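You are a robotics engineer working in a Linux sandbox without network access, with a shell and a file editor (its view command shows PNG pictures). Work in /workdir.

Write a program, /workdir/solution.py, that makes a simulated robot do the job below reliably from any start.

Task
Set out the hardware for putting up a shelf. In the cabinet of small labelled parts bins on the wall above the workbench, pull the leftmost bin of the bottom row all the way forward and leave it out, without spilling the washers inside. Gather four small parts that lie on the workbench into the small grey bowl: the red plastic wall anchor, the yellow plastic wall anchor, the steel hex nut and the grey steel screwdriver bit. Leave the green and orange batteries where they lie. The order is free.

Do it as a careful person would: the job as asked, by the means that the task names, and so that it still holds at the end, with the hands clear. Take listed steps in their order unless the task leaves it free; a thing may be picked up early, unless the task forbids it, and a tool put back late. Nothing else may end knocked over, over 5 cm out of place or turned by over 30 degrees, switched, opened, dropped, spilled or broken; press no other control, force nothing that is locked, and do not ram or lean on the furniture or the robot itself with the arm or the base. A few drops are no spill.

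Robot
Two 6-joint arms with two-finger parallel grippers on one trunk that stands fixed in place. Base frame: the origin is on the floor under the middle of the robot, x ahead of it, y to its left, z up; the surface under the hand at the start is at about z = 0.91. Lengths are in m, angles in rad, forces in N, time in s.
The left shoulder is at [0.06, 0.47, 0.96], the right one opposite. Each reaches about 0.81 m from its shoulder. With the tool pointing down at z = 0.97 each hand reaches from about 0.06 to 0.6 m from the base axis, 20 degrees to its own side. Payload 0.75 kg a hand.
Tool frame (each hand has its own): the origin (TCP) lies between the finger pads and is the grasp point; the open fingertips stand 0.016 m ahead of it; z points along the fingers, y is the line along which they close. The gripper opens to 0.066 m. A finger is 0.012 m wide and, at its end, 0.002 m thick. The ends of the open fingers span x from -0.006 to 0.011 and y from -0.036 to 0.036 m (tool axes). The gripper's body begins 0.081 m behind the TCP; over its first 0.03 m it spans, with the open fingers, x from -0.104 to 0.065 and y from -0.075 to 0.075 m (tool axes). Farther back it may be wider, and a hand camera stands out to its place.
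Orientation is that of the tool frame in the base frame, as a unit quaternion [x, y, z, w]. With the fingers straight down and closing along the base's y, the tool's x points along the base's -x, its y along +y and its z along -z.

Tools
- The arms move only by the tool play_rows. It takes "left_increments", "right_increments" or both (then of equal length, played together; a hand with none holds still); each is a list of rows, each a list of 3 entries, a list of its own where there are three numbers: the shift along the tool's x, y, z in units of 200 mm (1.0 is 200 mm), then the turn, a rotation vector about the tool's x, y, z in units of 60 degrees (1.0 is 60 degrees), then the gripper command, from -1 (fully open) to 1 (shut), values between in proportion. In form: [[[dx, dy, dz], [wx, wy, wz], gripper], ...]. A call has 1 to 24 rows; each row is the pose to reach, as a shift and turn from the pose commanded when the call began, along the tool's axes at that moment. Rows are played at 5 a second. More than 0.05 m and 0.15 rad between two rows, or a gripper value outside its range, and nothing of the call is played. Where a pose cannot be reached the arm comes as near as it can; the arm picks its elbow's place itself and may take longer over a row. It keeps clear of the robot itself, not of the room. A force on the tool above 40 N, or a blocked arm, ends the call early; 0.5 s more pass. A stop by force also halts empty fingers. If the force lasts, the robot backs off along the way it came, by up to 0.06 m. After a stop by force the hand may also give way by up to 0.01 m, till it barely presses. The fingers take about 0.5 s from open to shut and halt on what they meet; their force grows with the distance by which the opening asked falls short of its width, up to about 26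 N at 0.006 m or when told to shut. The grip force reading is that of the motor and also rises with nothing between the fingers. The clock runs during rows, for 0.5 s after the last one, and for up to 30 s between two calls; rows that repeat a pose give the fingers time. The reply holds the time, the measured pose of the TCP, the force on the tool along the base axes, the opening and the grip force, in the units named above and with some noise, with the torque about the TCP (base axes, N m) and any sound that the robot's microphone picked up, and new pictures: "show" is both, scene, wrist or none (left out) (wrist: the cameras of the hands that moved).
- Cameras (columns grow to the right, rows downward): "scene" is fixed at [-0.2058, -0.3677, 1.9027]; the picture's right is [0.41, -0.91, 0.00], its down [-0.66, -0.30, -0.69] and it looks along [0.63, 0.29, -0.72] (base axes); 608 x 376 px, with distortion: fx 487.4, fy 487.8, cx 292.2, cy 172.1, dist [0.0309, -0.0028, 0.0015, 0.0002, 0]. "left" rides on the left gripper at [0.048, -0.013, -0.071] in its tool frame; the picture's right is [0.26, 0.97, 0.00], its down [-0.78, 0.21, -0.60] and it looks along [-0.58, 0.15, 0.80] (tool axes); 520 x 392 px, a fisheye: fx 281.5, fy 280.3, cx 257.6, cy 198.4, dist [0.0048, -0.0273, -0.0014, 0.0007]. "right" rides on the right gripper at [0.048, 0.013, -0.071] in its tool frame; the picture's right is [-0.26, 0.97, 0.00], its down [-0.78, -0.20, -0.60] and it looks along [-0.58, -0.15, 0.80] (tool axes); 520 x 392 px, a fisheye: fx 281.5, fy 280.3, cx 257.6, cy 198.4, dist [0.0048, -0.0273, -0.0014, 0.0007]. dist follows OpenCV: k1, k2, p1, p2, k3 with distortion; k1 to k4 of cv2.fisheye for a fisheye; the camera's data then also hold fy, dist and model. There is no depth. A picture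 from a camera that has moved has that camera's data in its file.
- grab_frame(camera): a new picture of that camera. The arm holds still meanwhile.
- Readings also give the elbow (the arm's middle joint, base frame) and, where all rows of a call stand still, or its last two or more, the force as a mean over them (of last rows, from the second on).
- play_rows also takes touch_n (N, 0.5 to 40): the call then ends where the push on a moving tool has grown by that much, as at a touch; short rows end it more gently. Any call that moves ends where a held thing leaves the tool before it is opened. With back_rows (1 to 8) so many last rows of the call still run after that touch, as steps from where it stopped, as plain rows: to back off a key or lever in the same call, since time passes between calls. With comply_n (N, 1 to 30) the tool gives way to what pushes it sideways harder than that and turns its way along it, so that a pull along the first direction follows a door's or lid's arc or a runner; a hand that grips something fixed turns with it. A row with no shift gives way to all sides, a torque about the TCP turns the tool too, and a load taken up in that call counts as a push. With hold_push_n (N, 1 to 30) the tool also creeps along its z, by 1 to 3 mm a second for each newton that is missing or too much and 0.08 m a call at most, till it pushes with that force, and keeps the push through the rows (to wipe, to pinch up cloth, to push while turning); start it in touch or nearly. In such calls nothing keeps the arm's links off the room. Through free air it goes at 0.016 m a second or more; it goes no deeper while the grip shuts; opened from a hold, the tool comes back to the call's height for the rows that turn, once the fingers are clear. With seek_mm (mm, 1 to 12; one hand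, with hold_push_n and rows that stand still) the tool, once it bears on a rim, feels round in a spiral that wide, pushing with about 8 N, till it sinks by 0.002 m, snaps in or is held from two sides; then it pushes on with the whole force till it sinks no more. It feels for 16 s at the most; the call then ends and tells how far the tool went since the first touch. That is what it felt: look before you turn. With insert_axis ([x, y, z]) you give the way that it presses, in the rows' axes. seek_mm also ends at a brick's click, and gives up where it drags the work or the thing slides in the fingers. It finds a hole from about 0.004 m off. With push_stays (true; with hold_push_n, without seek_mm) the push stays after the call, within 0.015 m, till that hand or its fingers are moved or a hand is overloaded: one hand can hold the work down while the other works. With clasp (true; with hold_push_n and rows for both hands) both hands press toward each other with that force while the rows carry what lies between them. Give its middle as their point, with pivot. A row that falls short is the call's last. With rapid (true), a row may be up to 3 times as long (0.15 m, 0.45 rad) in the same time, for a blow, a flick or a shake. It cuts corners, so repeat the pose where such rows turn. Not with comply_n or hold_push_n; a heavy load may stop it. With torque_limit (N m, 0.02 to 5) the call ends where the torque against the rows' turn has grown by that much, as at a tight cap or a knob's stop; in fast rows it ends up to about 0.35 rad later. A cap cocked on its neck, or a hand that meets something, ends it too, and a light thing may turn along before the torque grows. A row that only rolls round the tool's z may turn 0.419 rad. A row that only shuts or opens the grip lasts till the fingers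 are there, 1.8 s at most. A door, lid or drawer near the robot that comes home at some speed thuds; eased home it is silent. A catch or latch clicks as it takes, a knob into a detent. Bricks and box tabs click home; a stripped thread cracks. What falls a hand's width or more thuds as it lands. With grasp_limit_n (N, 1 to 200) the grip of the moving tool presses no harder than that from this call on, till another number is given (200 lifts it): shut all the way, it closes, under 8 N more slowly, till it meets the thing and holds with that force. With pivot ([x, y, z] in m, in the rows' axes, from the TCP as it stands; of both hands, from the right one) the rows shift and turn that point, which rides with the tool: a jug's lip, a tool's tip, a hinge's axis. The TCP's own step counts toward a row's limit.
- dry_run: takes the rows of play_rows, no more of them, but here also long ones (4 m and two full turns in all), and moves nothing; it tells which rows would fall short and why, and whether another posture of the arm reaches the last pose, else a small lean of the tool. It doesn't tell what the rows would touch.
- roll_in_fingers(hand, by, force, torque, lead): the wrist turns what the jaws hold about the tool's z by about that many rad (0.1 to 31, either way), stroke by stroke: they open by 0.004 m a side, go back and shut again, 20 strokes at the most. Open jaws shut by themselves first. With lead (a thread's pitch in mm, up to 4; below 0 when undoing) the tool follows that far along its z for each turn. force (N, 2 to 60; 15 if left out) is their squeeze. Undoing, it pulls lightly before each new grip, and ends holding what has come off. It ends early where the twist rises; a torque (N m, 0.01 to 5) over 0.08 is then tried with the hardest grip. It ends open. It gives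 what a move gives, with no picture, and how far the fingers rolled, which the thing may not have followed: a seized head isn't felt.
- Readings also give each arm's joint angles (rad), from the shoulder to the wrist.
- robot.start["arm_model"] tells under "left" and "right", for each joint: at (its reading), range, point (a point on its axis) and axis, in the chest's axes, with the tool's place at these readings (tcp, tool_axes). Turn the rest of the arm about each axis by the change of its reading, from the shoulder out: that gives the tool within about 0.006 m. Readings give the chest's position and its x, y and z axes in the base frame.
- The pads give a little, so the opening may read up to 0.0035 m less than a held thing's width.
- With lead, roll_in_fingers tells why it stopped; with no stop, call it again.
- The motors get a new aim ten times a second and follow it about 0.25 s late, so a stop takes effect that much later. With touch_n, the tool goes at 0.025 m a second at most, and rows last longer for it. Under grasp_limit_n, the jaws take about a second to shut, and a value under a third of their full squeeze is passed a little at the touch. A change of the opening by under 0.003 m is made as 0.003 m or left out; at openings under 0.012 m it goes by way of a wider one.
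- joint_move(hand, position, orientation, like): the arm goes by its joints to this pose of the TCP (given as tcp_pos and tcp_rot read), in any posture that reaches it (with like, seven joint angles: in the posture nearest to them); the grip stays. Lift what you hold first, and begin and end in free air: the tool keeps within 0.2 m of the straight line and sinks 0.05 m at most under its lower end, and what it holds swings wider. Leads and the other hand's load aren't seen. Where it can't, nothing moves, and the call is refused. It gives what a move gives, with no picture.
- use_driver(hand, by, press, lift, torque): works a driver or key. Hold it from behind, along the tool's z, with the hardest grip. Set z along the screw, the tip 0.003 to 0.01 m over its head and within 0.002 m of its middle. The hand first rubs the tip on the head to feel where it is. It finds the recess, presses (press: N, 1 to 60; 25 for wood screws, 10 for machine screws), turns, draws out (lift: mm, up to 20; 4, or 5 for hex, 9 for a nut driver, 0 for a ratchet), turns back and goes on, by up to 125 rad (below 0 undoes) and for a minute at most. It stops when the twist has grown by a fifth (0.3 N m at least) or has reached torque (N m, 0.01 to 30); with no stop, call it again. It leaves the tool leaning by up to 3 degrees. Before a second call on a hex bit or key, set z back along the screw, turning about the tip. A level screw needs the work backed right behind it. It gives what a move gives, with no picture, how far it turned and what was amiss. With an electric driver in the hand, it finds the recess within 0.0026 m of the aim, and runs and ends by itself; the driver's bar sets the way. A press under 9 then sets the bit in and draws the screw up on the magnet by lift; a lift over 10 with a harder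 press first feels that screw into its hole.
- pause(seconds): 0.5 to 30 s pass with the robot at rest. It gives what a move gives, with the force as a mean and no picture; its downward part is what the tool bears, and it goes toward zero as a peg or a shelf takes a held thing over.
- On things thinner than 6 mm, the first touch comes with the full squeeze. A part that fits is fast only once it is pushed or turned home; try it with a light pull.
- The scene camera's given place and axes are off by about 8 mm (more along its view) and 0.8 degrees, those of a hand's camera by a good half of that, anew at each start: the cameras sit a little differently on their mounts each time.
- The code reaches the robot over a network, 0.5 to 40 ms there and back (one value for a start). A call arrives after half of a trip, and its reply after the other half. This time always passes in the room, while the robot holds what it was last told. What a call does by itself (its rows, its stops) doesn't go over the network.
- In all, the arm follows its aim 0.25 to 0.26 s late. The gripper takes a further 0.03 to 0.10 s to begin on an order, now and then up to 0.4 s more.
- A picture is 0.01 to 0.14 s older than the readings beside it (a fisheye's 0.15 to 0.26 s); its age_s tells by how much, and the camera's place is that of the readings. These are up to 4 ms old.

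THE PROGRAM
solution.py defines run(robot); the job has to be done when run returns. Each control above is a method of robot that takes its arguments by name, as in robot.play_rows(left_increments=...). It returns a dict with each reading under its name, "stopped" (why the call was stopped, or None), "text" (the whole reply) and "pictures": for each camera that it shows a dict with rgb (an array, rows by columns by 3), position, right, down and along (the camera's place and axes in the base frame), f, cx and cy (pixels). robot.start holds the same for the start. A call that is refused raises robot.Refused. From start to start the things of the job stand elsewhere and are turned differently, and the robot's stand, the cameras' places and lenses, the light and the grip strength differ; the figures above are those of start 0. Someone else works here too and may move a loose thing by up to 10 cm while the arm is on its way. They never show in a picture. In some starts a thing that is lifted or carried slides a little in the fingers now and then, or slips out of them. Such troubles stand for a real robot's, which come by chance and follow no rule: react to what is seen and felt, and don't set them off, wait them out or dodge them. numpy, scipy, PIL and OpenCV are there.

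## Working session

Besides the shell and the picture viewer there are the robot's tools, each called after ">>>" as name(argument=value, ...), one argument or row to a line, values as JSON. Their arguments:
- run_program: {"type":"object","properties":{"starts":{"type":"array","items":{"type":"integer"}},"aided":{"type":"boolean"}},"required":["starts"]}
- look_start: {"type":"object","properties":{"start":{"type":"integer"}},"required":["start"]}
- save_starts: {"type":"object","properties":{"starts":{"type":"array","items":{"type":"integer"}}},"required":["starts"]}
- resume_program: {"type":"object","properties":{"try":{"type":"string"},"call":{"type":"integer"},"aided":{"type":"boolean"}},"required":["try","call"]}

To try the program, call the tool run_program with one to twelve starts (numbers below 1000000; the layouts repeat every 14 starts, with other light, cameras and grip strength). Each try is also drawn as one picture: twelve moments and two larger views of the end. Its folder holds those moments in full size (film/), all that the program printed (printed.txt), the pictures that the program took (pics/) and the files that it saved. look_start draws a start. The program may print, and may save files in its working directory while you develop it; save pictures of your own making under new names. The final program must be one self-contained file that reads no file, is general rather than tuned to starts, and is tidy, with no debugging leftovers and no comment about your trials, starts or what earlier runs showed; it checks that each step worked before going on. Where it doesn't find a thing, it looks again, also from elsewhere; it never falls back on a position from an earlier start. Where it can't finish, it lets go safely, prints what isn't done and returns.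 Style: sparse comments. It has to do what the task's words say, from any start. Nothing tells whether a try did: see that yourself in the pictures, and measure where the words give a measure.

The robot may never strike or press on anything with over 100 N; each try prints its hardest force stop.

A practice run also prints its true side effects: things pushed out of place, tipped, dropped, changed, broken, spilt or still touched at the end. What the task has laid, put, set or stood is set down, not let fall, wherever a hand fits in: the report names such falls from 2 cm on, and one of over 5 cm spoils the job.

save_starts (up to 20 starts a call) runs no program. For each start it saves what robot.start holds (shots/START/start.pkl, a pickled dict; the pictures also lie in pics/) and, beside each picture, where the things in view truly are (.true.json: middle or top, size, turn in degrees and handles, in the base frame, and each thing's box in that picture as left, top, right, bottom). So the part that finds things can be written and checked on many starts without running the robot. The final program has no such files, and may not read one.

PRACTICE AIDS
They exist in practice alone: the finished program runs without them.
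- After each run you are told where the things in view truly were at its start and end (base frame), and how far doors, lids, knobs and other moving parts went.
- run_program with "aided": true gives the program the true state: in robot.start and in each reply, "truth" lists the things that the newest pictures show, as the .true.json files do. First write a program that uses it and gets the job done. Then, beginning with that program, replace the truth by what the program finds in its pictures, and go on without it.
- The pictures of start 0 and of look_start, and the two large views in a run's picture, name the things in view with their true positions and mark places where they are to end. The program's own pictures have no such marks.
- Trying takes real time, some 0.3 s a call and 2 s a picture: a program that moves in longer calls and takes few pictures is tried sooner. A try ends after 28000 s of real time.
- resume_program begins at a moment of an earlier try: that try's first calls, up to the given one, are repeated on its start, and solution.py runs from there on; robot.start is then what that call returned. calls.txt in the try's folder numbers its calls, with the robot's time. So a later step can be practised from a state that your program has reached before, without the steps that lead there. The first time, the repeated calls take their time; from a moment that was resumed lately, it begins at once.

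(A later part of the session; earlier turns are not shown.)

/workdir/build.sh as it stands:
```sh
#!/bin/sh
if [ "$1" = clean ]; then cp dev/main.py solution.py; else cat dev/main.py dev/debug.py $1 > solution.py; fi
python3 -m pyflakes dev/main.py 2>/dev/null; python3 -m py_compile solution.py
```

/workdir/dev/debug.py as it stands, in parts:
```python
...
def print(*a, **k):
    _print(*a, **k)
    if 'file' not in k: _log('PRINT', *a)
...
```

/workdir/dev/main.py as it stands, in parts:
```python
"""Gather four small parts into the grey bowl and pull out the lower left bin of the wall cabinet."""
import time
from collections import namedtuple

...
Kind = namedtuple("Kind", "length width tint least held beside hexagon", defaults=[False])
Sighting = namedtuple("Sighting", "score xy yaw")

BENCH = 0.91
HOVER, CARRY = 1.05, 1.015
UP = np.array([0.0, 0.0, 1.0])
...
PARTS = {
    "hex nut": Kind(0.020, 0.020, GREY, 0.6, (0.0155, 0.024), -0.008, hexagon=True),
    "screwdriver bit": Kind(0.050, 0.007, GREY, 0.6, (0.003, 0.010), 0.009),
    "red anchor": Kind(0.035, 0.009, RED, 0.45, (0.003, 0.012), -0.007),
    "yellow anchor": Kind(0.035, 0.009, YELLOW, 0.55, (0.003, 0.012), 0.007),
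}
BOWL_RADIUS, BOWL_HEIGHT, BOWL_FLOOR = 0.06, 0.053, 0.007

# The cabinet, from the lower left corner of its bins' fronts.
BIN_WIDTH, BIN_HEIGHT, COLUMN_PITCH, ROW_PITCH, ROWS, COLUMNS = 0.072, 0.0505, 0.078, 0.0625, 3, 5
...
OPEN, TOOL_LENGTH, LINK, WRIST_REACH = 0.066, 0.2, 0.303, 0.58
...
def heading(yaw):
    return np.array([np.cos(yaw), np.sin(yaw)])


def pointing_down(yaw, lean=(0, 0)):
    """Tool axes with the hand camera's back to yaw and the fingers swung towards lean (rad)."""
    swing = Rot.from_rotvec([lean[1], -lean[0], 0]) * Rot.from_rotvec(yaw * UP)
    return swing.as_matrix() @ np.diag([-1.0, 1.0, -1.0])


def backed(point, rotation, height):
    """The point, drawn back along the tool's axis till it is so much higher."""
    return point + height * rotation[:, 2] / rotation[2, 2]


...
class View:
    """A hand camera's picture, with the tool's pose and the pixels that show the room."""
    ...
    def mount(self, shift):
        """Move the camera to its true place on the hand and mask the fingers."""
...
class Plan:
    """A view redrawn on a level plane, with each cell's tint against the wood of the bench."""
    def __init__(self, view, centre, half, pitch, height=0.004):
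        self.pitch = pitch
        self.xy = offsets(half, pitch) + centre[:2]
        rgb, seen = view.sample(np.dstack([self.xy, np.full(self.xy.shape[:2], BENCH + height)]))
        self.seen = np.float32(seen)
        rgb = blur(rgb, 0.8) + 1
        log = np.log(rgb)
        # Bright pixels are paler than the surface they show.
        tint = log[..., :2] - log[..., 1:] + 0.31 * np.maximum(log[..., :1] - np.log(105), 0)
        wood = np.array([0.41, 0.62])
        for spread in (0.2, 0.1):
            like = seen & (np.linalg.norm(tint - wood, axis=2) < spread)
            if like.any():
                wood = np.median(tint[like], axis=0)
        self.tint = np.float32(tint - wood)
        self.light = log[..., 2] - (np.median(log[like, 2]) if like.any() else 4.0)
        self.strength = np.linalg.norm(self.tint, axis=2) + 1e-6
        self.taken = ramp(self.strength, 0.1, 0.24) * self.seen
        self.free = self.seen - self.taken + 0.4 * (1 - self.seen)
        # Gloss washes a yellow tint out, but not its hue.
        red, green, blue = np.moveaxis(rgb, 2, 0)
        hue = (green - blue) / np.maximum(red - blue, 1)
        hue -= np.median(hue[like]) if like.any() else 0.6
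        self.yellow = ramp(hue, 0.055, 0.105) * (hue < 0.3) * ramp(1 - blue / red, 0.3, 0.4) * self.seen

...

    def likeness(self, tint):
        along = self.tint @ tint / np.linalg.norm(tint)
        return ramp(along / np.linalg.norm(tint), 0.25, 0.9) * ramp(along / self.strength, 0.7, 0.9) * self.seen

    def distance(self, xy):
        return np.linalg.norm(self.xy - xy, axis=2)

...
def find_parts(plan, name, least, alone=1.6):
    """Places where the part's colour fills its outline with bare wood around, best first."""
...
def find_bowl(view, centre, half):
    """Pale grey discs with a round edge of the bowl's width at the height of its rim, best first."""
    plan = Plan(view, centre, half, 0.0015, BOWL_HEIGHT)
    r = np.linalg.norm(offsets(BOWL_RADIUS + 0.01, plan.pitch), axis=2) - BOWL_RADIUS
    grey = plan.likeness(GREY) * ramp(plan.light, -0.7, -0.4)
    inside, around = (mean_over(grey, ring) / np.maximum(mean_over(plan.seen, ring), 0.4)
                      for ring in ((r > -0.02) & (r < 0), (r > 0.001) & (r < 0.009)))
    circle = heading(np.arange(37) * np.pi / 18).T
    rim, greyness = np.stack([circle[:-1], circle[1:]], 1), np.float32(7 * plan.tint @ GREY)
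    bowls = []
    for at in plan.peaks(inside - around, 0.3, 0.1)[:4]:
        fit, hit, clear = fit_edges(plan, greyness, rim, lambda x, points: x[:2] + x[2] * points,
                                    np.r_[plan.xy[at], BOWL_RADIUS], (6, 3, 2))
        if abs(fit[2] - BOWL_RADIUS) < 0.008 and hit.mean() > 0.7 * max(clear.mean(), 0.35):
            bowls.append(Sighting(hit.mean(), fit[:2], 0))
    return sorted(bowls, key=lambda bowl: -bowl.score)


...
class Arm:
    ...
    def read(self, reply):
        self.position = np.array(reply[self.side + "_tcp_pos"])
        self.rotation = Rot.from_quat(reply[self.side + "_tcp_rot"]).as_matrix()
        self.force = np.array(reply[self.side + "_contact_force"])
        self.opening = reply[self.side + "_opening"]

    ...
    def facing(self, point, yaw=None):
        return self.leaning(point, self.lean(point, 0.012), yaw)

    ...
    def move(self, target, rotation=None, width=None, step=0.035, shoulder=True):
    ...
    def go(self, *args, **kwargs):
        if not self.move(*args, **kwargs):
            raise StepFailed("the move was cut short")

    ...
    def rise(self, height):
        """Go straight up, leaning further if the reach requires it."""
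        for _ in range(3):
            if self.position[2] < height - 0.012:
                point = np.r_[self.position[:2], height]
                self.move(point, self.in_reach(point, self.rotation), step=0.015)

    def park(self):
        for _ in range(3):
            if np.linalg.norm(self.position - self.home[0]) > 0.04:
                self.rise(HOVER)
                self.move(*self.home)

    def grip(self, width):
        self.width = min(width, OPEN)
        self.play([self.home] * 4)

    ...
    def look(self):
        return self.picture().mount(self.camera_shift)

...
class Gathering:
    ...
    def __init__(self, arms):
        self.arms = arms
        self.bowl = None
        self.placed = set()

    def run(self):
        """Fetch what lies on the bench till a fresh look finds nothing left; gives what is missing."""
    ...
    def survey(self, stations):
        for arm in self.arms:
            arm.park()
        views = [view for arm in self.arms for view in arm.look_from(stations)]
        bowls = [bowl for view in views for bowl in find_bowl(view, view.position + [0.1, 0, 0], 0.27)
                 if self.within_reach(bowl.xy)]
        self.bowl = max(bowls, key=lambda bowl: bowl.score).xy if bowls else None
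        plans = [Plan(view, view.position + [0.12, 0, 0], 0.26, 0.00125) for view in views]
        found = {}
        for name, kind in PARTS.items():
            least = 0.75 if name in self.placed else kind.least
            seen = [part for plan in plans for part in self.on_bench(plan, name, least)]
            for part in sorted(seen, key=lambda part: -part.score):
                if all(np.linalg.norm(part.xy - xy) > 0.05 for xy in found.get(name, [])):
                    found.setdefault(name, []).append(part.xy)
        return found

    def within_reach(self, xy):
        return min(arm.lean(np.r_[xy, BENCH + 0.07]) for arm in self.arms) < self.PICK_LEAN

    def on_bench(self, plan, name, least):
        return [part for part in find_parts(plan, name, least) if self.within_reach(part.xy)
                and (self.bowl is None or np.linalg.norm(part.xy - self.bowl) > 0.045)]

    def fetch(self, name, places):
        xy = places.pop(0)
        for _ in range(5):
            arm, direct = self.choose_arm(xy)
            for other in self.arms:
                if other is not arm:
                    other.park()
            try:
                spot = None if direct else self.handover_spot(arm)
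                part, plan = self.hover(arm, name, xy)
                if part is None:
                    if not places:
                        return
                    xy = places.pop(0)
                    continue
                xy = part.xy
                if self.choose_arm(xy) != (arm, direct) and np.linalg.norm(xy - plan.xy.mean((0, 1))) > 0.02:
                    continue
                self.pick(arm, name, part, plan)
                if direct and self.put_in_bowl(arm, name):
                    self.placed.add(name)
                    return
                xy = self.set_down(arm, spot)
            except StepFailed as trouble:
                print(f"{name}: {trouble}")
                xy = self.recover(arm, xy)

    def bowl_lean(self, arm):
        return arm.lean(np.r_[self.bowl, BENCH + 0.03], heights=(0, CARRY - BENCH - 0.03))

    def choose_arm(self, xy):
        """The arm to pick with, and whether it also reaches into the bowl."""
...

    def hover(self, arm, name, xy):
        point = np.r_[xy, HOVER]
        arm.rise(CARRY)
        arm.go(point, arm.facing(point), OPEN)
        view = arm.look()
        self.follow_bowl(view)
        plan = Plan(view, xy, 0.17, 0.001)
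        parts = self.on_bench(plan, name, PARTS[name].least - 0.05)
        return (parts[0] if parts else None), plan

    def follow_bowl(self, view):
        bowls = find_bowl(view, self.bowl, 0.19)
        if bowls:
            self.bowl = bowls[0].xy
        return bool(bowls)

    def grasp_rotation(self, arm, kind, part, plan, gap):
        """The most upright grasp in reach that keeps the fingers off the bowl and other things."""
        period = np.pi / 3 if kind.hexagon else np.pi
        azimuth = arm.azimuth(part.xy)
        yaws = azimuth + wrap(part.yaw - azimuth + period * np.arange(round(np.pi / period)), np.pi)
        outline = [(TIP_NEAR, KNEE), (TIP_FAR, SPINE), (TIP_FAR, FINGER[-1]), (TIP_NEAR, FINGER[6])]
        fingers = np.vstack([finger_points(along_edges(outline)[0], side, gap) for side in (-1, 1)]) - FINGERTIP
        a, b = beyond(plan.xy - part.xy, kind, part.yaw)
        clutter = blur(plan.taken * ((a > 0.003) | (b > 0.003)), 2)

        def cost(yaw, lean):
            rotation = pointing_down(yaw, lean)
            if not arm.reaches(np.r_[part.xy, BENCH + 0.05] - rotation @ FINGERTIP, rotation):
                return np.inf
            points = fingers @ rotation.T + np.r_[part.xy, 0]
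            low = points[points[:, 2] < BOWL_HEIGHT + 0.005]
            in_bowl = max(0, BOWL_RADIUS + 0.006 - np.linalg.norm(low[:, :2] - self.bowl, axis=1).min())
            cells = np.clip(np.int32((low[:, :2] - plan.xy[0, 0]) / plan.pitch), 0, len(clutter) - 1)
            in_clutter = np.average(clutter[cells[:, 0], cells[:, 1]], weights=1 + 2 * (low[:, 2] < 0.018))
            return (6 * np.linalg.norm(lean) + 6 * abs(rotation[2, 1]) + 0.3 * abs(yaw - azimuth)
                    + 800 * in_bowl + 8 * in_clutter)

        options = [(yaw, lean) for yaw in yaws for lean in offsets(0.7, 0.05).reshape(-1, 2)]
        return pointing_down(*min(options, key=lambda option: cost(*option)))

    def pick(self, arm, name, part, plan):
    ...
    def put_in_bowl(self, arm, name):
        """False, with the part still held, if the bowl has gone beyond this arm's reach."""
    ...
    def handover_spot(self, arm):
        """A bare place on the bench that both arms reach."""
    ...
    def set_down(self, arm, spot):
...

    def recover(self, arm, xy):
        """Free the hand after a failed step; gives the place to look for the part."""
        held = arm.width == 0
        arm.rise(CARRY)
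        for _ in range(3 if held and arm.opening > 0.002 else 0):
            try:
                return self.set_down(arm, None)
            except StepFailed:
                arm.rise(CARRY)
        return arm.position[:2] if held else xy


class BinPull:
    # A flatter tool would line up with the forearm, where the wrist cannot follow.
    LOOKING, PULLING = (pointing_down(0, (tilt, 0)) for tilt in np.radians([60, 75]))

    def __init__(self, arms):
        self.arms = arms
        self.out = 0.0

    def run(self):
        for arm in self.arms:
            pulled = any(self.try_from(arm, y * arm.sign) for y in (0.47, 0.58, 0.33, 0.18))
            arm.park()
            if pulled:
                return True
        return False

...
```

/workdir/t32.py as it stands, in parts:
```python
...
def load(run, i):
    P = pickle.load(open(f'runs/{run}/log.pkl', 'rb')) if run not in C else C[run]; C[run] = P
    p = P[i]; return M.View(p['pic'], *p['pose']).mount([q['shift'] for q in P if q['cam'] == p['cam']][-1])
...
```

View /workdir/v/a.png

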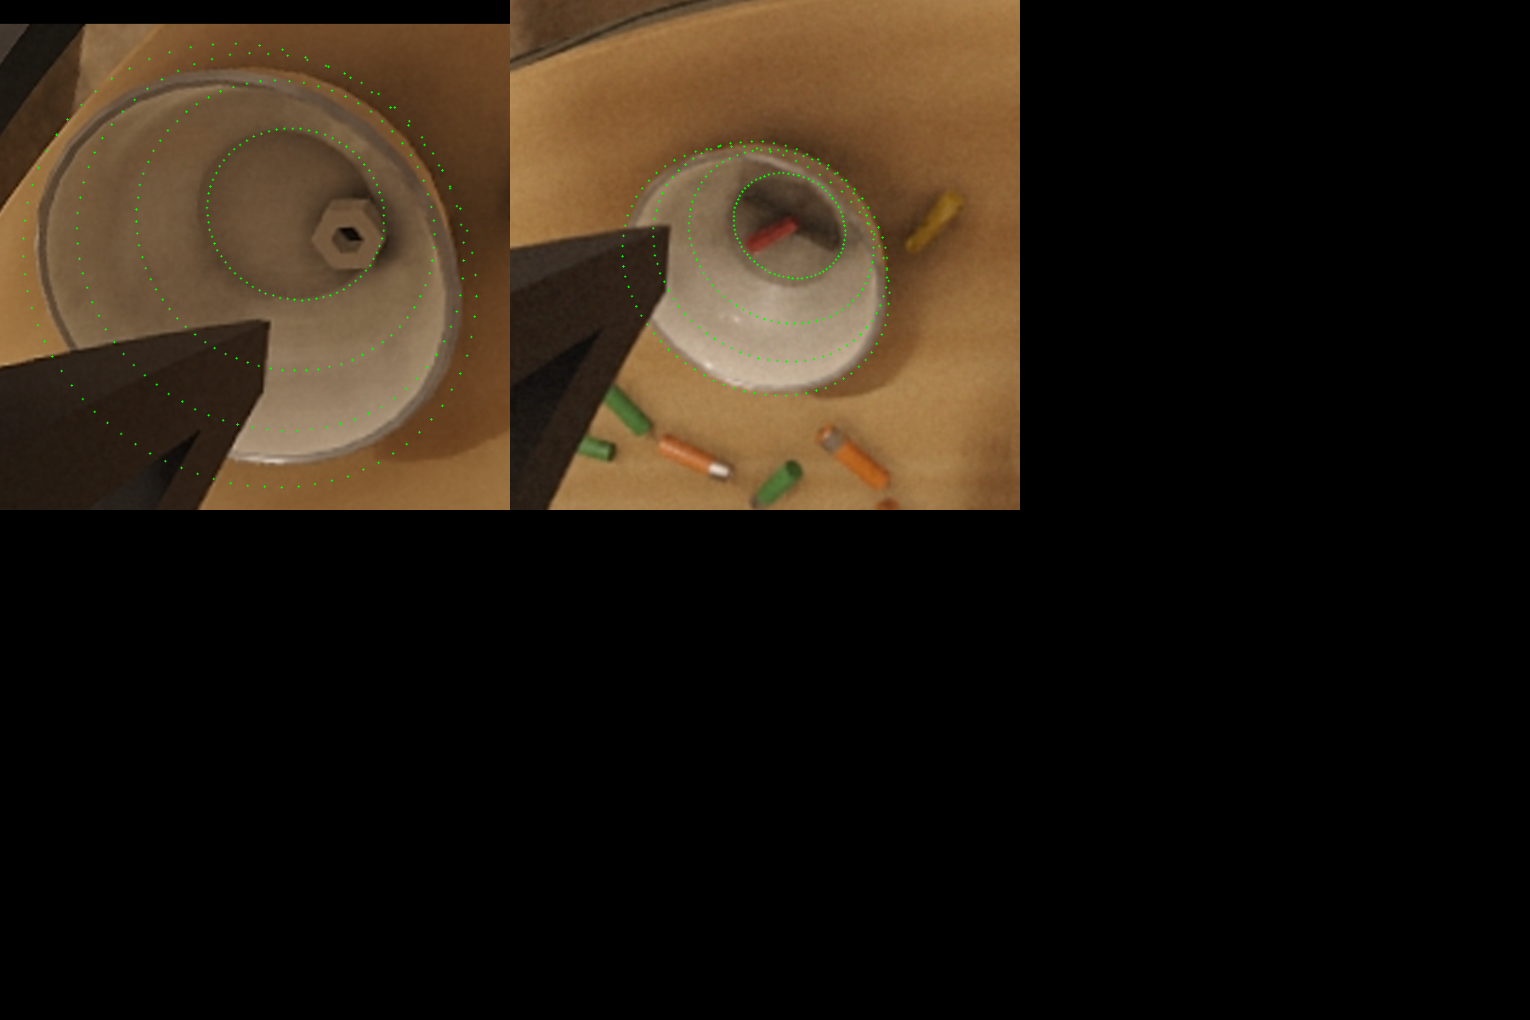

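```bash
cd /workdir && python3 - <<'E'
s=open('dev/main.py').read()
def rep(a,b):
    global s
    assert s.count(a)==1,(s.count(a),a)
    s=s.replace(a,b)
rep('''Sighting = namedtuple("Sighting", "score xy yaw")
''','''Sighting = namedtuple("Sighting", "score xy yaw")
Rim = namedtuple("Rim", "score xy radius")
''')
rep('''        self.pitch = pitch
        self.xy = offsets''','''        self.pitch, self.eye = pitch, view.origin - (BENCH + height) * UP
        self.xy = offsets''')
rep('''    def likeness(self, tint):''','''    def overlook(self, rims):
        """Count what the bowl hides as bare wood, so that a part stands out right beside it."""
        scale = self.eye[2] / (self.eye[2] - BOWL_HEIGHT + 0.004)
        for rim in rims:
            hidden = self.distance(self.eye[:2] + scale * (rim.xy - self.eye[:2])) < scale * (rim.radius + 0.0025)
            self.tint[hidden], self.yellow[hidden], self.free[hidden], self.seen[hidden] = 0, 0, 1, 1
        return self

    def likeness(self, tint):''')
rep('''            bowls.append(Sighting(hit.mean(), fit[:2], 0))''','''            bowls.append(Rim(hit.mean(), fit[:2], fit[2]))''')
rep('''        self.bowl = None
        self.placed = set()''','''        self.bowl, self.slid = None, np.zeros(2)
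        self.placed = set()''')
rep('''        bowls = [bowl for view in views for bowl in find_bowl(view, view.position + [0.1, 0, 0], 0.27)
                 if self.within_reach(bowl.xy)]
        self.bowl = max(bowls, key=lambda bowl: bowl.score).xy if bowls else None
        plans = [Plan(view, view.position + [0.12, 0, 0], 0.26, 0.00125) for view in views]
''','''        bowls, plans = [], []
        for view in views:
            rims = find_bowl(view, view.position + [0.1, 0, 0], 0.27)
            bowls += [rim for rim in rims if self.within_reach(rim.xy)]
            plans.append(Plan(view, view.position + [0.12, 0, 0], 0.26, 0.00125).overlook(rims))
        self.bowl = max(bowls, key=lambda rim: rim.score).xy if bowls else None
''')
rep("np.linalg.norm(part.xy - self.bowl) > 0.045)]","np.linalg.norm(part.xy - self.bowl) > 0.04)]")
a=s.index("    def fetch(self"); b=s.index("    def bowl_lean(self")
s=s[:a]+'''    def fetch(self, name, places):
        for _ in range(8):
            try:
                arm = part = None
                while places and part is None:
                    xy = places.pop(0)
                    arm, direct = self.choose_arm(xy)
                    for other in self.arms:
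                        if other is not arm:
                            other.park()
                    spot = None if direct else self.handover_spot(arm)
                    part, plan = self.hover(arm, name, xy)
                if part is None:
                    return
                moved, xy = np.linalg.norm(part.xy - xy) > 0.02, part.xy
                if not (moved and self.choose_arm(xy) != (arm, direct) or self.make_room(arm, xy)):
                    self.pick(arm, name, part, plan)
                    if direct and self.put_in_bowl(arm, name):
                        self.placed.add(name)
                        return
                    xy = self.set_down(arm, spot)
                places.insert(0, xy)
            except StepFailed as trouble:
                print(f"{name}: {trouble}")
                places[:0] = self.recover(arm, xy)

'''+s[b:]
a=s.index("    def hover(self"); b=s.index("    def grasp_rotation(self")
s=s[:a]+'''    def hover(self, arm, name, xy):
        """Look for the part from above; near the bowl from further out, to see under its rim."""
        shift, ahead = self.off_bowl(xy, 0.12), heading(arm.azimuth(xy))
        point = np.r_[xy + shift - max(shift @ ahead - 0.02, 0) * ahead, HOVER]
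        arm.rise(CARRY)
        arm.go(point, arm.facing(point), OPEN)
        view = arm.look()
        plan = Plan(view, xy, 0.17, 0.001).overlook(self.follow_bowl(view))
        parts = self.on_bench(plan, name, PARTS[name].least - 0.05)
        return (parts[0] if parts else None), plan

    def off_bowl(self, xy, distance):
        """The shift that takes a place at least so far from the bowl's middle."""
        return (xy - self.bowl) * max(distance / (np.linalg.norm(xy - self.bowl) + 1e-9) - 1, 0)

    def follow_bowl(self, view):
        rims = find_bowl(view, self.bowl, 0.19)
        if rims:
            self.bowl = rims[0].xy
        return rims

    def make_room(self, arm, xy):
        """Slide the bowl by its rim, 4 cm in all at most, if it stands too near the part for the fingers."""
        total = self.slid - self.off_bowl(xy, 0.097)
        shift = np.r_[total * 0.04 / max(np.linalg.norm(total), 0.04) - self.slid, 0]
        if np.linalg.norm(shift) < 0.013:
            return False
        before, azimuth = self.bowl, arm.azimuth(self.bowl)
        side = heading(azimuth + np.pi / 2)
        side *= np.copysign(1, side @ (xy - before))
        rim = np.r_[before + (BOWL_RADIUS - 0.004) * side, BENCH + BOWL_HEIGHT]
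        lean = max(arm.lean(point, 0.01, (0, 0.04)) for point in (rim, rim + shift))
        rotation = pointing_down(azimuth, lean * heading(azimuth) - 0.15 * side)
        arm.go(backed(rim, rotation, 0.04), rotation, 0.036)
        arm.go(rim, rotation, step=0.006)
        arm.grip(0)
        arm.move(arm.position + shift, step=0.004)
        arm.grip(0.03)
        arm.go(backed(arm.position, rotation, 0.04), step=0.008)
        self.bowl = before + shift[:2]
        self.follow_bowl(arm.look())
        self.slid = self.slid + self.bowl - before
        return True

'''+s[b:]
a=s.index("    def recover(self"); b=s.index("class BinPull")
s=s[:a]+'''    def recover(self, arm, xy):
        """Free the hand after a failed step; gives the places to look for the part."""
        held = arm.width == 0
        arm.rise(CARRY)
        for _ in range(3 if held and arm.opening > 0.002 else 0):
            try:
                return [self.set_down(arm, None)]
            except StepFailed:
                arm.rise(CARRY)
        round_bowl = self.bowl + BOWL_RADIUS * heading(np.radians([-70, -130, 130, 70]) * arm.sign * -1).T
        return [arm.position[:2], *round_bowl] if held else [xy]


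'''+s[b:]
s=s.replace("np.radians([-70, -130, 130, 70]) * arm.sign * -1","np.radians([70, 130, -130, -70]) * arm.sign")
s=s.replace("                arm = part = None\n","                part = None\n")
open('dev/main.py','w').write(s)
E
./build.sh; cat t23.py t22.py | head -60
cat > t33.py <<'E'
import pickle, sys, glob, numpy as np
sys.path.insert(0, 'dev')
import main as M
from multiprocessing import Pool
def one(run):
    P = pickle.load(open(f'{run}/log.pkl', 'rb')); out = []
    for i, p in enumerate(P[:140]):
        if not p['tag'].startswith(('hover', 'look_from')): continue
        v = M.View(p['pic'], *p['pose']).mount([q['shift'] for q in P if q['cam'] == p['cam']][-1])
        c = v.position + [0.05, 0, 0]
        rims = M.find_bowl(v, c, 0.27)
        if not rims: continue
        for n in M.PARTS:
            r = []
            for rr in (rims, []):
                plan = M.Plan(v, rims[0].xy, 0.13, 0.001).overlook(rr)
                r.append([(round(float(s.score), 2), int(1000 * np.linalg.norm(s.xy - rims[0].xy))) for s in M.find_parts(plan, n, 0.3) if np.linalg.norm(s.xy - rims[0].xy) < 0.09])
            if r[0] or r[1]: out.append(f'{run[5:]} {i} {p["tag"][:5]} {n[:3]} {r}')
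    return out
with Pool(4) as pool:
    for o in pool.map(one, sorted(sum([glob.glob(f'runs/{a}*') for a in sys.argv[1:]], []))):
        for l in o: print(l)
E
nproc; time python3 t33.py 011 012 015 | head -60
```

```text
from t21 import *
import types, collections
def bowl_true(s):
    for f in glob.glob(f'shots/{s%14}/pics/*.true.json'):
        j = json.load(open(f))
        for t in j if isinstance(j, list) else j['things']:
            if 'bowl' in t['name']: return np.array((t.get('centre') or t.get('top'))[:2])
def allviews(pat):
    for d in sorted(sum([glob.glob(f'runs/{p}*/log.pkl') for p in pat], [])):
        P = pickle.load(open(d, 'rb')); s = int(d.split('start')[1].split('/')[0]); T = bowl_true(s)
        for i, p in enumerate(P):
            if any(k in p['tag'] for k in ('survey', 'bowl', 'hover')):
                yield s, i, p['tag'].split('<')[0], T, M.View(p['pic'], *p['pose']).mount([q['shift'] for q in P if q['cam'] == p['cam']][-1])
if __name__ == '__main__':
    d = pickle.load(open('shots/3/start.pkl', 'rb'))
    G = M.Gathering([M.Arm(types.SimpleNamespace(start=d), s) for s in ('right', 'left')])
    T_ = collections.defaultdict(list); F = []; E = collections.defaultdict(list)
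    for s, i, tag, T, v in allviews(sys.argv[1:]):
        r = M.find_bowl(v, v.position + [0.1, 0, 0], 0.27) if tag == 'look_from' else M.find_bowl(v, T, 0.18)
        t = [b for b in r if np.linalg.norm(b.xy - T) < 0.03]
        T_[s, tag].append(round(float(t[0].score), 2) if t else 0)
        if t: E[tag].append(np.linalg.norm(t[0].xy - T))
        F += [(round(float(b.score), 2), s, i, tag, b.xy.round(2).tolist()) for b in r if np.linalg.norm(b.xy - T) >= 0.03 and G.within_reach(b.xy)]
    for s in sorted({k[0] for k in T_}):
        print(s, 'survey', sorted(T_[s, 'look_from'][:8])[::-1][:3], 'last', sorted(T_[s, 'look_from'][-8:])[::-1][:3], 'put', min(T_[s, 'put_in_bowl']), np.median(T_[s, 'put_in_bowl']).round(2), 'hover', T_[s, 'hover'])
    print(sorted(F)[::-1][:8]); print({k: np.percentile(np.array(v) * 1000, [50, 95, 100]) for k, v in E.items()})
from t21 import *
import types, collections
d = pickle.load(open('shots/3/start.pkl', 'rb'))
G = M.Gathering([M.Arm(types.SimpleNamespace(start=d), s) for s in ('right', 'left')])
best = collections.defaultdict(list); false = collections.defaultdict(list)
for s, i, first, T, v in views(sys.argv[1:]):
    plan = M.Plan(v, v.position + [0.12, 0, 0], 0.26, 0.00125)
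    for n in M.PARTS:
        for f in G.on_bench(plan, n, 0.3):
            if T[n] is not None and np.linalg.norm(f.xy - T[n]) < 0.04:
                if first: best[s, n].append(round(float(f.score), 2))
            else: false[n].append((round(float(f.score), 2), s, i, f.xy.round(2).tolist()))
for s in sorted({k[0] for k in best}): print(s, [sorted(best[s, n])[::-1][:4] for n in M.PARTS])
for n in M.PARTS: print('false', n, sorted(false[n])[::-1][:5])
2
011_start100 1 look_ hex [[(0.33, 26), (0.32, 34)], []]
011_start100 1 look_ scr [[(0.53, 27), (0.41, 27)], [(0.34, 74)]]
011_start100 2 look_ scr [[], [(0.37, 59), (0.37, 81), (0.31, 42)]]
011_start100 3 look_ scr [[], [(0.38, 46), (0.38, 46), (0.37, 73), (0.36, 88), (0.36, 36), (0.36, 37), (0.35, 64), (0.34, 85), (0.33, 83)]]
011_start100 6 look_ hex [[(0.36, 41)], []]
011_start100 6 look_ scr [[(0.42, 32)], [(0.36, 76), (0.32, 89)]]
011_start100 7 look_ scr [[(0.3, 45)], [(0.37, 66), (0.37, 81), (0.36, 51), (0.34, 89), (0.31, 55)]]
011_start100 20 hover hex [[(0.31, 33)], []]
011_start100 20 hover scr [[(0.34, 38)], [(0.35, 76), (0.32, 85)]]
011_start100 28 look_ scr [[], [(0.37, 59), (0.36, 76), (0.32, 41)]]
011_start100 29 look_ scr [[], [(0.38, 46), (0.38, 73), (0.37, 86), (0.35, 55), (0.34, 80), (0.34, 47), (0.33, 37), (0.31, 38)]]
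011_start100 32 look_ hex [[(0.35, 38)], []]
011_start100 32 look_ scr [[(0.32, 30)], [(0.36, 65), (0.35, 86)]]
011_start100 33 look_ scr [[(0.36, 43), (0.31, 44)], [(0.37, 53), (0.36, 66), (0.36, 84), (0.3, 54)]]
011_start100 35 look_ scr [[], [(0.38, 59), (0.33, 79), (0.3, 43)]]
011_start100 36 look_ scr [[], [(0.37, 73), (0.37, 71), (0.37, 84), (0.37, 61), (0.37, 83), (0.35, 81), (0.35, 82), (0.34, 66), (0.34, 54)]]
011_start100 37 look_ scr [[], [(0.38, 56), (0.36, 84), (0.35, 67), (0.34, 47)]]
011_start100 41 look_ scr [[(0.38, 46), (0.31, 48), (0.3, 49)], [(0.38, 73), (0.38, 85), (0.37, 68), (0.36, 85), (0.36, 53), (0.34, 47), (0.31, 61)]]
011_start100 42 look_ scr [[], [(0.37, 70), (0.36, 88), (0.35, 54)]]
011_start100 51 look_ scr [[], [(0.36, 59), (0.36, 84)]]
011_start100 52 look_ scr [[], [(0.37, 71), (0.37, 61), (0.36, 80), (0.35, 66), (0.34, 54)]]
011_start100 53 look_ hex [[(0.42, 83)], []]
011_start100 53 look_ scr [[], [(0.37, 69), (0.37, 85), (0.36, 52), (0.35, 79), (0.34, 42), (0.34, 44), (0.32, 39)]]
011_start100 57 look_ scr [[(0.38, 46)], [(0.37, 74), (0.37, 68), (0.36, 86), (0.35, 48), (0.35, 85), (0.33, 51)]]
011_start100 58 look_ hex [[(0.31, 46)], []]
011_start100 58 look_ scr [[(0.34, 40)], [(0.37, 70), (0.36, 88), (0.36, 53)]]
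011_start103 2 look_ hex [[(0.35, 42)], []]
011_start103 2 look_ scr [[(0.51, 40), (0.31, 39)], [(0.37, 58)]]
011_start103 3 look_ scr [[(0.48, 50), (0.34, 52)], [(0.38, 85), (0.37, 60), (0.37, 75), (0.37, 82), (0.35, 68), (0.34, 57), (0.32, 87)]]
011_start103 7 look_ scr [[(0.31, 45)], [(0.37, 65), (0.36, 87), (0.35, 64), (0.33, 77), (0.31, 50), (0.3, 53)]]
011_start103 28 hover hex [[(0.4, 28), (0.36, 31)], []]
011_start103 28 hover scr [[(0.54, 30), (0.49, 32), (0.3, 26)], [(0.33, 30), (0.33, 76), (0.31, 82), (0.3, 26)]]
011_start103 42 look_ scr [[(0.32, 40)], [(0.37, 58), (0.31, 73)]]
011_start103 43 look_ scr [[(0.47, 50), (0.35, 52), (0.33, 51)], [(0.38, 87), (0.37, 64), (0.37, 75), (0.33, 61), (0.3, 56)]]
011_start103 47 look_ scr [[], [(0.37, 87), (0.36, 65), (0.34, 76), (0.34, 53), (0.34, 57), (0.33, 82)]]
011_start104 1 look_ scr [[], [(0.36, 75), (0.34, 61)]]
011_start104 2 look_ scr [[], [(0.38, 69), (0.37, 54), (0.37, 79), (0.37, 43), (0.36, 37), (0.36, 52), (0.35, 63), (0.33, 45)]]
011_start104 3 look_ scr [[], [(0.38, 52), (0.37, 45), (0.37, 66), (0.37, 38), (0.37, 72), (0.37, 85), (0.36, 41), (0.34, 64), (0.34, 81), (0.34, 54), (0.32, 74)]]
011_start104 7 look_ hex [[(0.37, 37)], []]
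011_start104 7 look_ scr [[(0.53, 31)], [(0.38, 62)]]
011_start104 14 hover scr [[], [(0.41, 45), (0.37, 66), (0.35, 87), (0.34, 54), (0.33, 69), (0.33, 35), (0.32, 37)]]
011_start104 31 hover scr [[], [(0.36, 46), (0.35, 65), (0.33, 77), (0.33, 88)]]
011_start104 38 look_ scr [[(0.34, 35)], [(0.35, 75), (0.35, 61)]]
011_start104 39 look_ scr [[], [(0.38, 69), (0.38, 54), (0.37, 79), (0.37, 43), (0.35, 40), (0.35, 37), (0.35, 52), (0.35, 64)]]
011_start104 40 look_ scr [[], [(0.38, 71), (0.38, 85), (0.37, 67), (0.37, 48), (0.36, 49), (0.35, 39), (0.35, 60), (0.34, 81), (0.32, 41), (0.31, 74)]]
011_start104 44 look_ scr [[(0.55, 31)], [(0.38, 66), (0.31, 52)]]
011_start107 2 look_ scr [[(0.56, 36), (0.33, 39)], [(0.36, 66), (0.35, 84)]]
011_start107 3 look_ scr [[(0.32, 50)], [(0.37, 88), (0.36, 76), (0.35, 55), (0.32, 44)]]
011_start107 7 look_ scr [[(0.39, 44), (0.32, 44)], [(0.36, 88), (0.34, 76), (0.32, 36), (0.32, 64)]]
011_start107 20 hover hex [[(0.32, 40)], []]
011_start107 20 hover scr [[(0.61, 32), (0.4, 35), (0.37, 32)], [(0.34, 74)]]
011_start107 34 look_ scr [[(0.56, 36), (0.32, 38)], [(0.38, 59), (0.35, 84)]]
011_start107 35 look_ scr [[], [(0.37, 89), (0.36, 65), (0.35, 76), (0.33, 50)]]
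011_start107 39 look_ scr [[(0.31, 44), (0.3, 45)], [(0.34, 76), (0.32, 88)]]
011_start111 1 look_ scr [[], [(0.38, 83), (0.37, 66), (0.33, 29), (0.3, 52)]]
011_start111 2 look_ scr [[], [(0.37, 86), (0.37, 69), (0.37, 39), (0.37, 47), (0.36, 38), (0.36, 49), (0.36, 88), (0.36, 56), (0.34, 86), (0.34, 79)]]
011_start111 3 look_ scr [[], [(0.38, 69), (0.37, 71), (0.37, 33), (0.36, 55), (0.36, 48), (0.35, 38), (0.34, 44), (0.31, 81), (0.3, 89)]]
011_start111 8 hover scr [[], [(0.36, 62), (0.33, 86)]]
011_start111 14 hover scr [[], [(0.34, 55), (0.34, 32), (0.34, 33), (0.33, 42), (0.33, 84), (0.32, 70), (0.31, 45)]]
011_start111 20 hover scr [[], [(0.35, 56), (0.34, 75)]]/workdir/dev/main.py:278: RuntimeWarning: divide by zero encountered in divide
  weight = ramp(depth / np.percentile(depth[inside], 80), 0.4, 0.7) * inside + 1e-9
/workdir/dev/main.py:278: RuntimeWarning: invalid value encountered in divide
  weight = ramp(depth / np.percentile(depth[inside], 80), 0.4, 0.7) * inside + 1e-9

real	3m45.293s
user	6m51.253s
sys	0m10.353s
```

```bash
cd /workdir && python3 t33.py 016 | grep -v "yel" | awk '{c[$1 $4]++; if (c[$1 $4]<14) print}'
```

```text
016_start1004 2 look_ scr [[(0.41, 41)], [(0.34, 89), (0.33, 73)]]
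016_start1004 3 look_ scr [[(0.31, 53)], [(0.37, 64), (0.36, 78), (0.35, 54), (0.35, 82), (0.33, 71), (0.32, 86), (0.32, 42), (0.3, 60)]]
016_start1004 6 look_ scr [[(0.36, 86), (0.35, 36)], [(0.39, 63), (0.37, 85), (0.36, 86), (0.33, 77), (0.32, 45), (0.31, 24), (0.31, 31)]]
016_start1004 7 look_ scr [[], [(0.39, 35), (0.39, 80), (0.39, 51), (0.38, 37), (0.36, 67), (0.36, 63), (0.35, 45), (0.34, 40), (0.34, 89), (0.33, 86)]]
016_start1004 12 hover scr [[], [(0.34, 57), (0.32, 67), (0.32, 78), (0.3, 85)]]
016_start1004 17 hover hex [[(0.44, 65)], [(0.36, 77)]]
016_start1004 17 hover scr [[(0.43, 58)], [(0.34, 62), (0.34, 52), (0.33, 78)]]
016_start1004 19 hover scr [[(0.33, 36)], [(0.39, 61), (0.39, 72), (0.36, 53)]]
016_start1004 23 hover scr [[], [(0.38, 74), (0.38, 62), (0.38, 78), (0.35, 47), (0.34, 39), (0.34, 83)]]
016_start1004 29 hover scr [[], [(0.4, 61), (0.38, 89), (0.38, 70), (0.37, 41), (0.36, 82), (0.34, 33), (0.3, 59)]]
016_start1004 29 hover red [[(0.99, 85)], [(0.99, 85)]]
016_start1004 35 hover scr [[], [(0.39, 61), (0.38, 46), (0.38, 78), (0.37, 60), (0.36, 83), (0.34, 47), (0.33, 74), (0.33, 36), (0.32, 35)]]
016_start1004 40 hover scr [[], [(0.39, 59), (0.38, 44), (0.37, 83), (0.35, 68), (0.35, 77), (0.34, 34), (0.34, 50), (0.33, 33)]]
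016_start1004 45 hover scr [[], [(0.38, 68), (0.37, 45), (0.37, 83), (0.35, 63), (0.35, 81), (0.34, 35), (0.34, 50), (0.33, 34), (0.32, 55)]]
016_start1004 52 look_ hex [[(0.46, 56)], []]
016_start1004 52 look_ scr [[(0.57, 63), (0.47, 45)], [(0.33, 80)]]
016_start1004 56 look_ hex [[(0.34, 62)], []]
016_start1004 57 look_ hex [[(0.43, 61)], []]
016_start1004 91 look_ hex [[(0.38, 55)], []]
016_start1004 95 look_ hex [[(0.36, 64)], []]
016_start1004 96 look_ hex [[(0.38, 62)], []]
016_start1004 125 look_ hex [[(0.49, 53)], []]
016_start1004 129 look_ hex [[(0.36, 65)], []]
016_start1004 130 look_ hex [[(0.41, 62)], []]
016_start1008 2 look_ scr [[], [(0.4, 48), (0.38, 69), (0.36, 55), (0.35, 39), (0.33, 59)]]
016_start1008 3 look_ scr [[(0.37, 50), (0.31, 52)], [(0.37, 89), (0.36, 78), (0.36, 86), (0.36, 71), (0.35, 69), (0.35, 50), (0.33, 61)]]
016_start1008 7 look_ hex [[(0.31, 42)], []]
016_start1008 7 look_ scr [[(0.81, 35), (0.5, 36), (0.38, 36)], [(0.36, 87), (0.34, 47), (0.34, 31), (0.33, 67)]]
016_start1008 12 hover hex [[(0.98, 86)], [(0.98, 86)]]
016_start1008 12 hover scr [[], [(0.35, 51), (0.35, 63), (0.35, 72), (0.34, 86), (0.32, 81), (0.31, 78), (0.3, 47)]]
016_start1008 18 hover scr [[(0.38, 46), (0.31, 46)], [(0.36, 56), (0.35, 77), (0.33, 42), (0.33, 46)]]
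016_start1008 22 hover scr [[], [(0.35, 61), (0.34, 81), (0.33, 52), (0.32, 71), (0.32, 43)]]
016_start1008 28 hover hex [[(0.45, 28), (0.43, 28)], []]
016_start1008 28 hover scr [[(0.62, 31), (0.55, 29), (0.36, 27)], [(0.37, 28), (0.33, 84), (0.32, 75), (0.32, 27)]]
016_start1008 32 hover scr [[], [(0.34, 88), (0.34, 70), (0.34, 79), (0.34, 59), (0.34, 75), (0.32, 50)]]
016_start1008 32 hover red [[(0.61, 68)], []]
016_start1008 33 hover hex [[(0.37, 51)], []]
016_start1008 37 hover scr [[], [(0.34, 75), (0.33, 82), (0.31, 88)]]
016_start1008 40 look_ scr [[(0.37, 49)], [(0.39, 51), (0.37, 68)]]
016_start1008 41 look_ scr [[], [(0.37, 83), (0.36, 69), (0.36, 71), (0.35, 88), (0.35, 50), (0.35, 78)]]
016_start1008 41 look_ red [[(0.75, 65)], [(0.49, 65)]]
016_start1008 45 look_ scr [[(0.73, 34), (0.57, 36), (0.31, 37)], [(0.35, 81), (0.34, 47), (0.31, 66)]]
016_start1008 45 look_ red [[(0.74, 66)], [(0.74, 66)]]
016_start1008 46 hover scr [[], [(0.33, 79), (0.33, 87), (0.32, 70)]]
016_start1008 46 hover red [[(0.48, 68)], []]
016_start1008 47 hover red [[(0.46, 65)], [(0.46, 65)]]
016_start1008 56 look_ red [[(0.82, 65)], [(0.57, 65)]]
016_start1008 60 look_ hex [[(0.32, 47)], []]
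016_start1008 60 look_ red [[(0.48, 65)], [(0.48, 65)]]
016_start1008 61 hover red [[(0.61, 66)], []]
016_start1008 65 look_ red [[(0.78, 65)], [(0.54, 65)]]
016_start1008 69 look_ red [[(0.66, 65)], [(0.66, 65)]]
016_start1008 70 hover red [[(0.49, 68)], []]
016_start1008 74 look_ red [[(0.67, 65)], [(0.4, 65)]]
016_start1008 78 look_ red [[(0.7, 65)], [(0.7, 65)]]
016_start1008 96 look_ hex [[(0.32, 45)], []]
016_start1010 2 look_ scr [[], [(0.36, 61), (0.35, 74)]]
016_start1010 3 look_ scr [[(0.32, 53)], [(0.37, 66), (0.36, 89), (0.36, 77), (0.36, 54), (0.36, 87), (0.36, 68), (0.35, 82), (0.33, 41), (0.31, 51)]]
016_start1010 7 look_ hex [[(0.31, 48)], []]
016_start1010 7 look_ scr [[(0.34, 43)], [(0.37, 82), (0.35, 59), (0.31, 58)]]
016_start1010 12 hover hex [[(0.42, 55)], []]
016_start1010 12 hover scr [[(0.58, 56)], [(0.37, 76), (0.34, 66), (0.34, 56), (0.32, 89)]]
016_start1010 17 hover hex [[(0.51, 50)], [(0.32, 42)]]
016_start1010 17 hover scr [[(0.54, 50), (0.42, 50)], [(0.35, 56), (0.35, 85), (0.34, 68)]]
016_start1010 23 hover scr [[(0.35, 30), (0.34, 26)], [(0.34, 87), (0.34, 82)]]
016_start1010 27 hover scr [[(0.41, 48), (0.4, 47)], [(0.35, 76), (0.33, 52), (0.31, 62)]]
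016_start1010 27 hover red [[(0.47, 82)], [(0.47, 82)]]
016_start1010 37 hover scr [[], [(0.36, 59), (0.35, 72), (0.33, 45), (0.33, 85), (0.31, 64)]]
016_start1010 43 hover scr [[], [(0.36, 73), (0.36, 53), (0.32, 85), (0.31, 56)]]
016_start1010 49 hover scr [[], [(0.36, 54), (0.35, 74), (0.33, 86), (0.31, 55)]]
016_start1010 53 hover scr [[], [(0.35, 54), (0.35, 74), (0.33, 87)]]
016_start1010 59 look_ hex [[(0.69, 47)], [(0.33, 44)]]
016_start1010 59 look_ scr [[], [(0.35, 60), (0.34, 72)]]
016_start1010 60 look_ scr [[], [(0.37, 88), (0.37, 69), (0.36, 81), (0.35, 82), (0.34, 51), (0.33, 52), (0.32, 40), (0.31, 37)]]
016_start1010 95 look_ hex [[(0.77, 46)], [(0.43, 43)]]
016_start1010 100 look_ hex [[(0.32, 49)], []]
016_start1010 119 look_ hex [[(0.59, 47)], []]
016_start1010 124 look_ hex [[(0.34, 46), (0.32, 49)], []]
016_start1010 126 look_ hex [[(0.85, 44)], [(0.59, 43)]]
016_start1010 133 look_ hex [[(0.4, 44), (0.3, 50)], []]
016_start1010 137 look_ hex [[(0.64, 45)], [(0.43, 45)]]
016_start1012 1 look_ scr [[(0.52, 28), (0.5, 25), (0.33, 28)], [(0.37, 68), (0.33, 83)]]
016_start1012 2 look_ scr [[], [(0.37, 45), (0.37, 80), (0.36, 61), (0.35, 30), (0.34, 35)]]
016_start1012 3 look_ scr [[(0.32, 82)], [(0.37, 70), (0.37, 86), (0.37, 79), (0.37, 68), (0.36, 84), (0.36, 82), (0.36, 48), (0.35, 78), (0.34, 62), (0.33, 61), (0.32, 82), (0.3, 51)]]
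016_start1012 6 look_ hex [[(0.39, 39), (0.31, 36)], []]
016_start1012 6 look_ scr [[(0.58, 30), (0.34, 32)], [(0.36, 73), (0.3, 56)]]
016_start1012 7 look_ scr [[(0.3, 49)], [(0.36, 66), (0.36, 77), (0.36, 53), (0.35, 82), (0.32, 55)]]
016_start1012 12 hover hex [[(0.96, 70)], [(0.93, 70)]]
016_start1012 12 hover scr [[], [(0.36, 72), (0.35, 63), (0.34, 86)]]
016_start1012 17 hover scr [[], [(0.36, 73), (0.35, 63), (0.34, 47), (0.32, 87)]]
016_start1012 27 hover scr [[], [(0.36, 70), (0.35, 60), (0.33, 88), (0.33, 80), (0.32, 50)]]
016_start1012 33 hover hex [[(0.31, 39)], []]
016_start1012 33 hover scr [[(0.42, 33)], []]
016_start1012 37 hover scr [[], [(0.36, 71), (0.34, 52), (0.33, 84), (0.32, 38)]]
016_start1012 37 hover red [[(0.92, 85)], [(0.92, 85)]]
016_start1012 47 hover scr [[(0.37, 48)], [(0.36, 73), (0.34, 85)]]
016_start1012 54 look_ scr [[(0.45, 25), (0.39, 27)], [(0.37, 68), (0.33, 83)]]
016_start1012 55 look_ scr [[], [(0.37, 83), (0.36, 60), (0.33, 71), (0.31, 46), (0.31, 31)]]
016_start1012 59 look_ hex [[(0.34, 40)], []]
```

```bash
cd /workdir && python3 - <<'E'
s=open('dev/main.py').read()
def rep(a,b):
    global s
    assert s.count(a)==1,(s.count(a),a)
    s=s.replace(a,b)
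a=s.index("    def overlook(self"); b=s.index("    def likeness(self")
s=s[:a]+'''    def without(self, rim):
        """A copy with bare wood in the bowl's place, so that a part stands out right beside it."""
        plan = copy.deepcopy(self)
        for share in np.linspace(0, 1, 8):
            scale = self.eye[2] / (self.eye[2] - share * BOWL_HEIGHT + 0.004)
            radius = rim.radius * (BELLY + (1 - BELLY) * share ** 0.6) + 0.0025
            hidden = self.distance(self.eye[:2] + scale * (rim.xy - self.eye[:2])) < scale * radius
            plan.tint[hidden], plan.yellow[hidden], plan.free[hidden], plan.seen[hidden] = 0, 0, 1, 1
        return plan

'''+s[b:]
rep("import time\n","import copy\nimport time\n")
rep("BOWL_RADIUS, BOWL_HEIGHT, BOWL_FLOOR = 0.06, 0.053, 0.007\n","BOWL_RADIUS, BOWL_HEIGHT, BOWL_FLOOR = 0.06, 0.053, 0.007\nBELLY = 0.5\n")
rep("depth / np.percentile(depth[inside], 80)","depth / max(np.percentile(depth[inside], 80), 1e-6)")
open('dev/main.py','w').write(s)
E
cat > t33.py <<'E'
import pickle, sys, glob, numpy as np, os, collections
sys.path.insert(0, 'dev')
import main as M
from multiprocessing import Pool
def one(run):
    P = pickle.load(open(f'{run}/log.pkl', 'rb')); out = []
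    for i, p in enumerate(P[:140]):
        if not p['tag'].startswith(('hover', 'look_from')): continue
        v = M.View(p['pic'], *p['pose']).mount([q['shift'] for q in P if q['cam'] == p['cam']][-1])
        rims = M.find_bowl(v, v.position + [0.05, 0, 0], 0.27)
        if rims: out.append((run[5:], i, p['tag'][:5], M.Plan(v, rims[0].xy, 0.12, 0.00125), rims[0]))
    return out
if not os.path.exists('/tmp/near.pkl'):
    with Pool(2) as pool: pickle.dump(sum(pool.map(one, sorted(glob.glob('runs/012*') + glob.glob('runs/015*') + glob.glob('runs/016*'))), []), open('/tmp/near.pkl', 'wb'))
D = pickle.load(open('/tmp/near.pkl', 'rb'))
def ev(b):
    M.BELLY = b; o = ''
    for n, truerun, first in (('screwdriver bit', '016_start1004', 17), ('hex nut', '016_start1010', 12)):
        F, T = [], []
        for run, i, tag, plan, rim in D:
            for s in M.find_parts(plan.without(rim), n, 0.4):
                d = np.linalg.norm(s.xy - rim.xy)
                if 0.04 < d < 0.075:
                    if run == truerun and i >= first: T.append((round(float(s.score), 2), i, int(d * 1000)))
                    elif not run.startswith('016'): F.append((round(float(s.score), 2), run[9:], i, int(d * 1000)))
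        o += f'{b} {n} true {sorted(T)[::-1][:6]}\n     false {sorted(F)[::-1][:5]}\n'
    return o
with Pool(2) as pool: print(len(D), *pool.map(ev, (0.4, 0.5, 0.6, 0.7)))
E
time python3 t33.py
```

```text
285 0.4 screwdriver bit true [(0.66, 125, 64), (0.6, 52, 64), (0.49, 91, 65), (0.46, 57, 61), (0.43, 130, 62), (0.43, 52, 47)]
     false [(0.47, '122', 3, 51), (0.44, '122', 35, 51), (0.43, '1006', 39, 46), (0.43, '1006', 6, 72), (0.42, '1006', 7, 46)]
0.4 hex nut true [(0.9, 126, 46), (0.73, 95, 47), (0.7, 137, 46), (0.68, 59, 47), (0.57, 119, 48), (0.5, 17, 50)]
     false []
 0.5 screwdriver bit true [(0.67, 125, 65), (0.6, 52, 64), (0.49, 91, 66), (0.46, 57, 61), (0.43, 130, 62)]
     false [(0.53, '122', 2, 49), (0.51, '120', 33, 42), (0.49, '122', 34, 49), (0.47, '122', 3, 51), (0.46, '120', 1, 40)]
0.5 hex nut true [(0.76, 126, 47), (0.63, 137, 48), (0.63, 95, 48), (0.59, 59, 48), (0.5, 119, 49), (0.5, 17, 50)]
     false [(0.41, '120', 39, 50)]
 0.6 screwdriver bit true [(0.66, 125, 67), (0.59, 52, 66), (0.5, 91, 68), (0.46, 57, 61), (0.43, 130, 62)]
     false [(0.59, '122', 2, 51), (0.54, '122', 34, 51), (0.5, '1006', 39, 48), (0.49, '122', 2, 51), (0.49, '1006', 7, 48)]
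0.6 hex nut true [(0.59, 126, 49), (0.5, 95, 49), (0.49, 17, 50), (0.46, 137, 49), (0.46, 59, 50), (0.42, 12, 55)]
     false []
 0.7 screwdriver bit true [(0.6, 125, 69), (0.55, 52, 68), (0.46, 91, 70), (0.46, 57, 61), (0.4, 130, 62)]
     false [(0.47, '1006', 20, 49), (0.46, '120', 39, 52), (0.45, '1006', 39, 51), (0.45, '1006', 7, 51), (0.43, '119', 7, 50)]
0.7 hex nut true [(0.43, 126, 51), (0.42, 17, 52), (0.42, 12, 55)]
     false []

real	2m37.706s
user	4m44.636s
sys	0m15.003s
```

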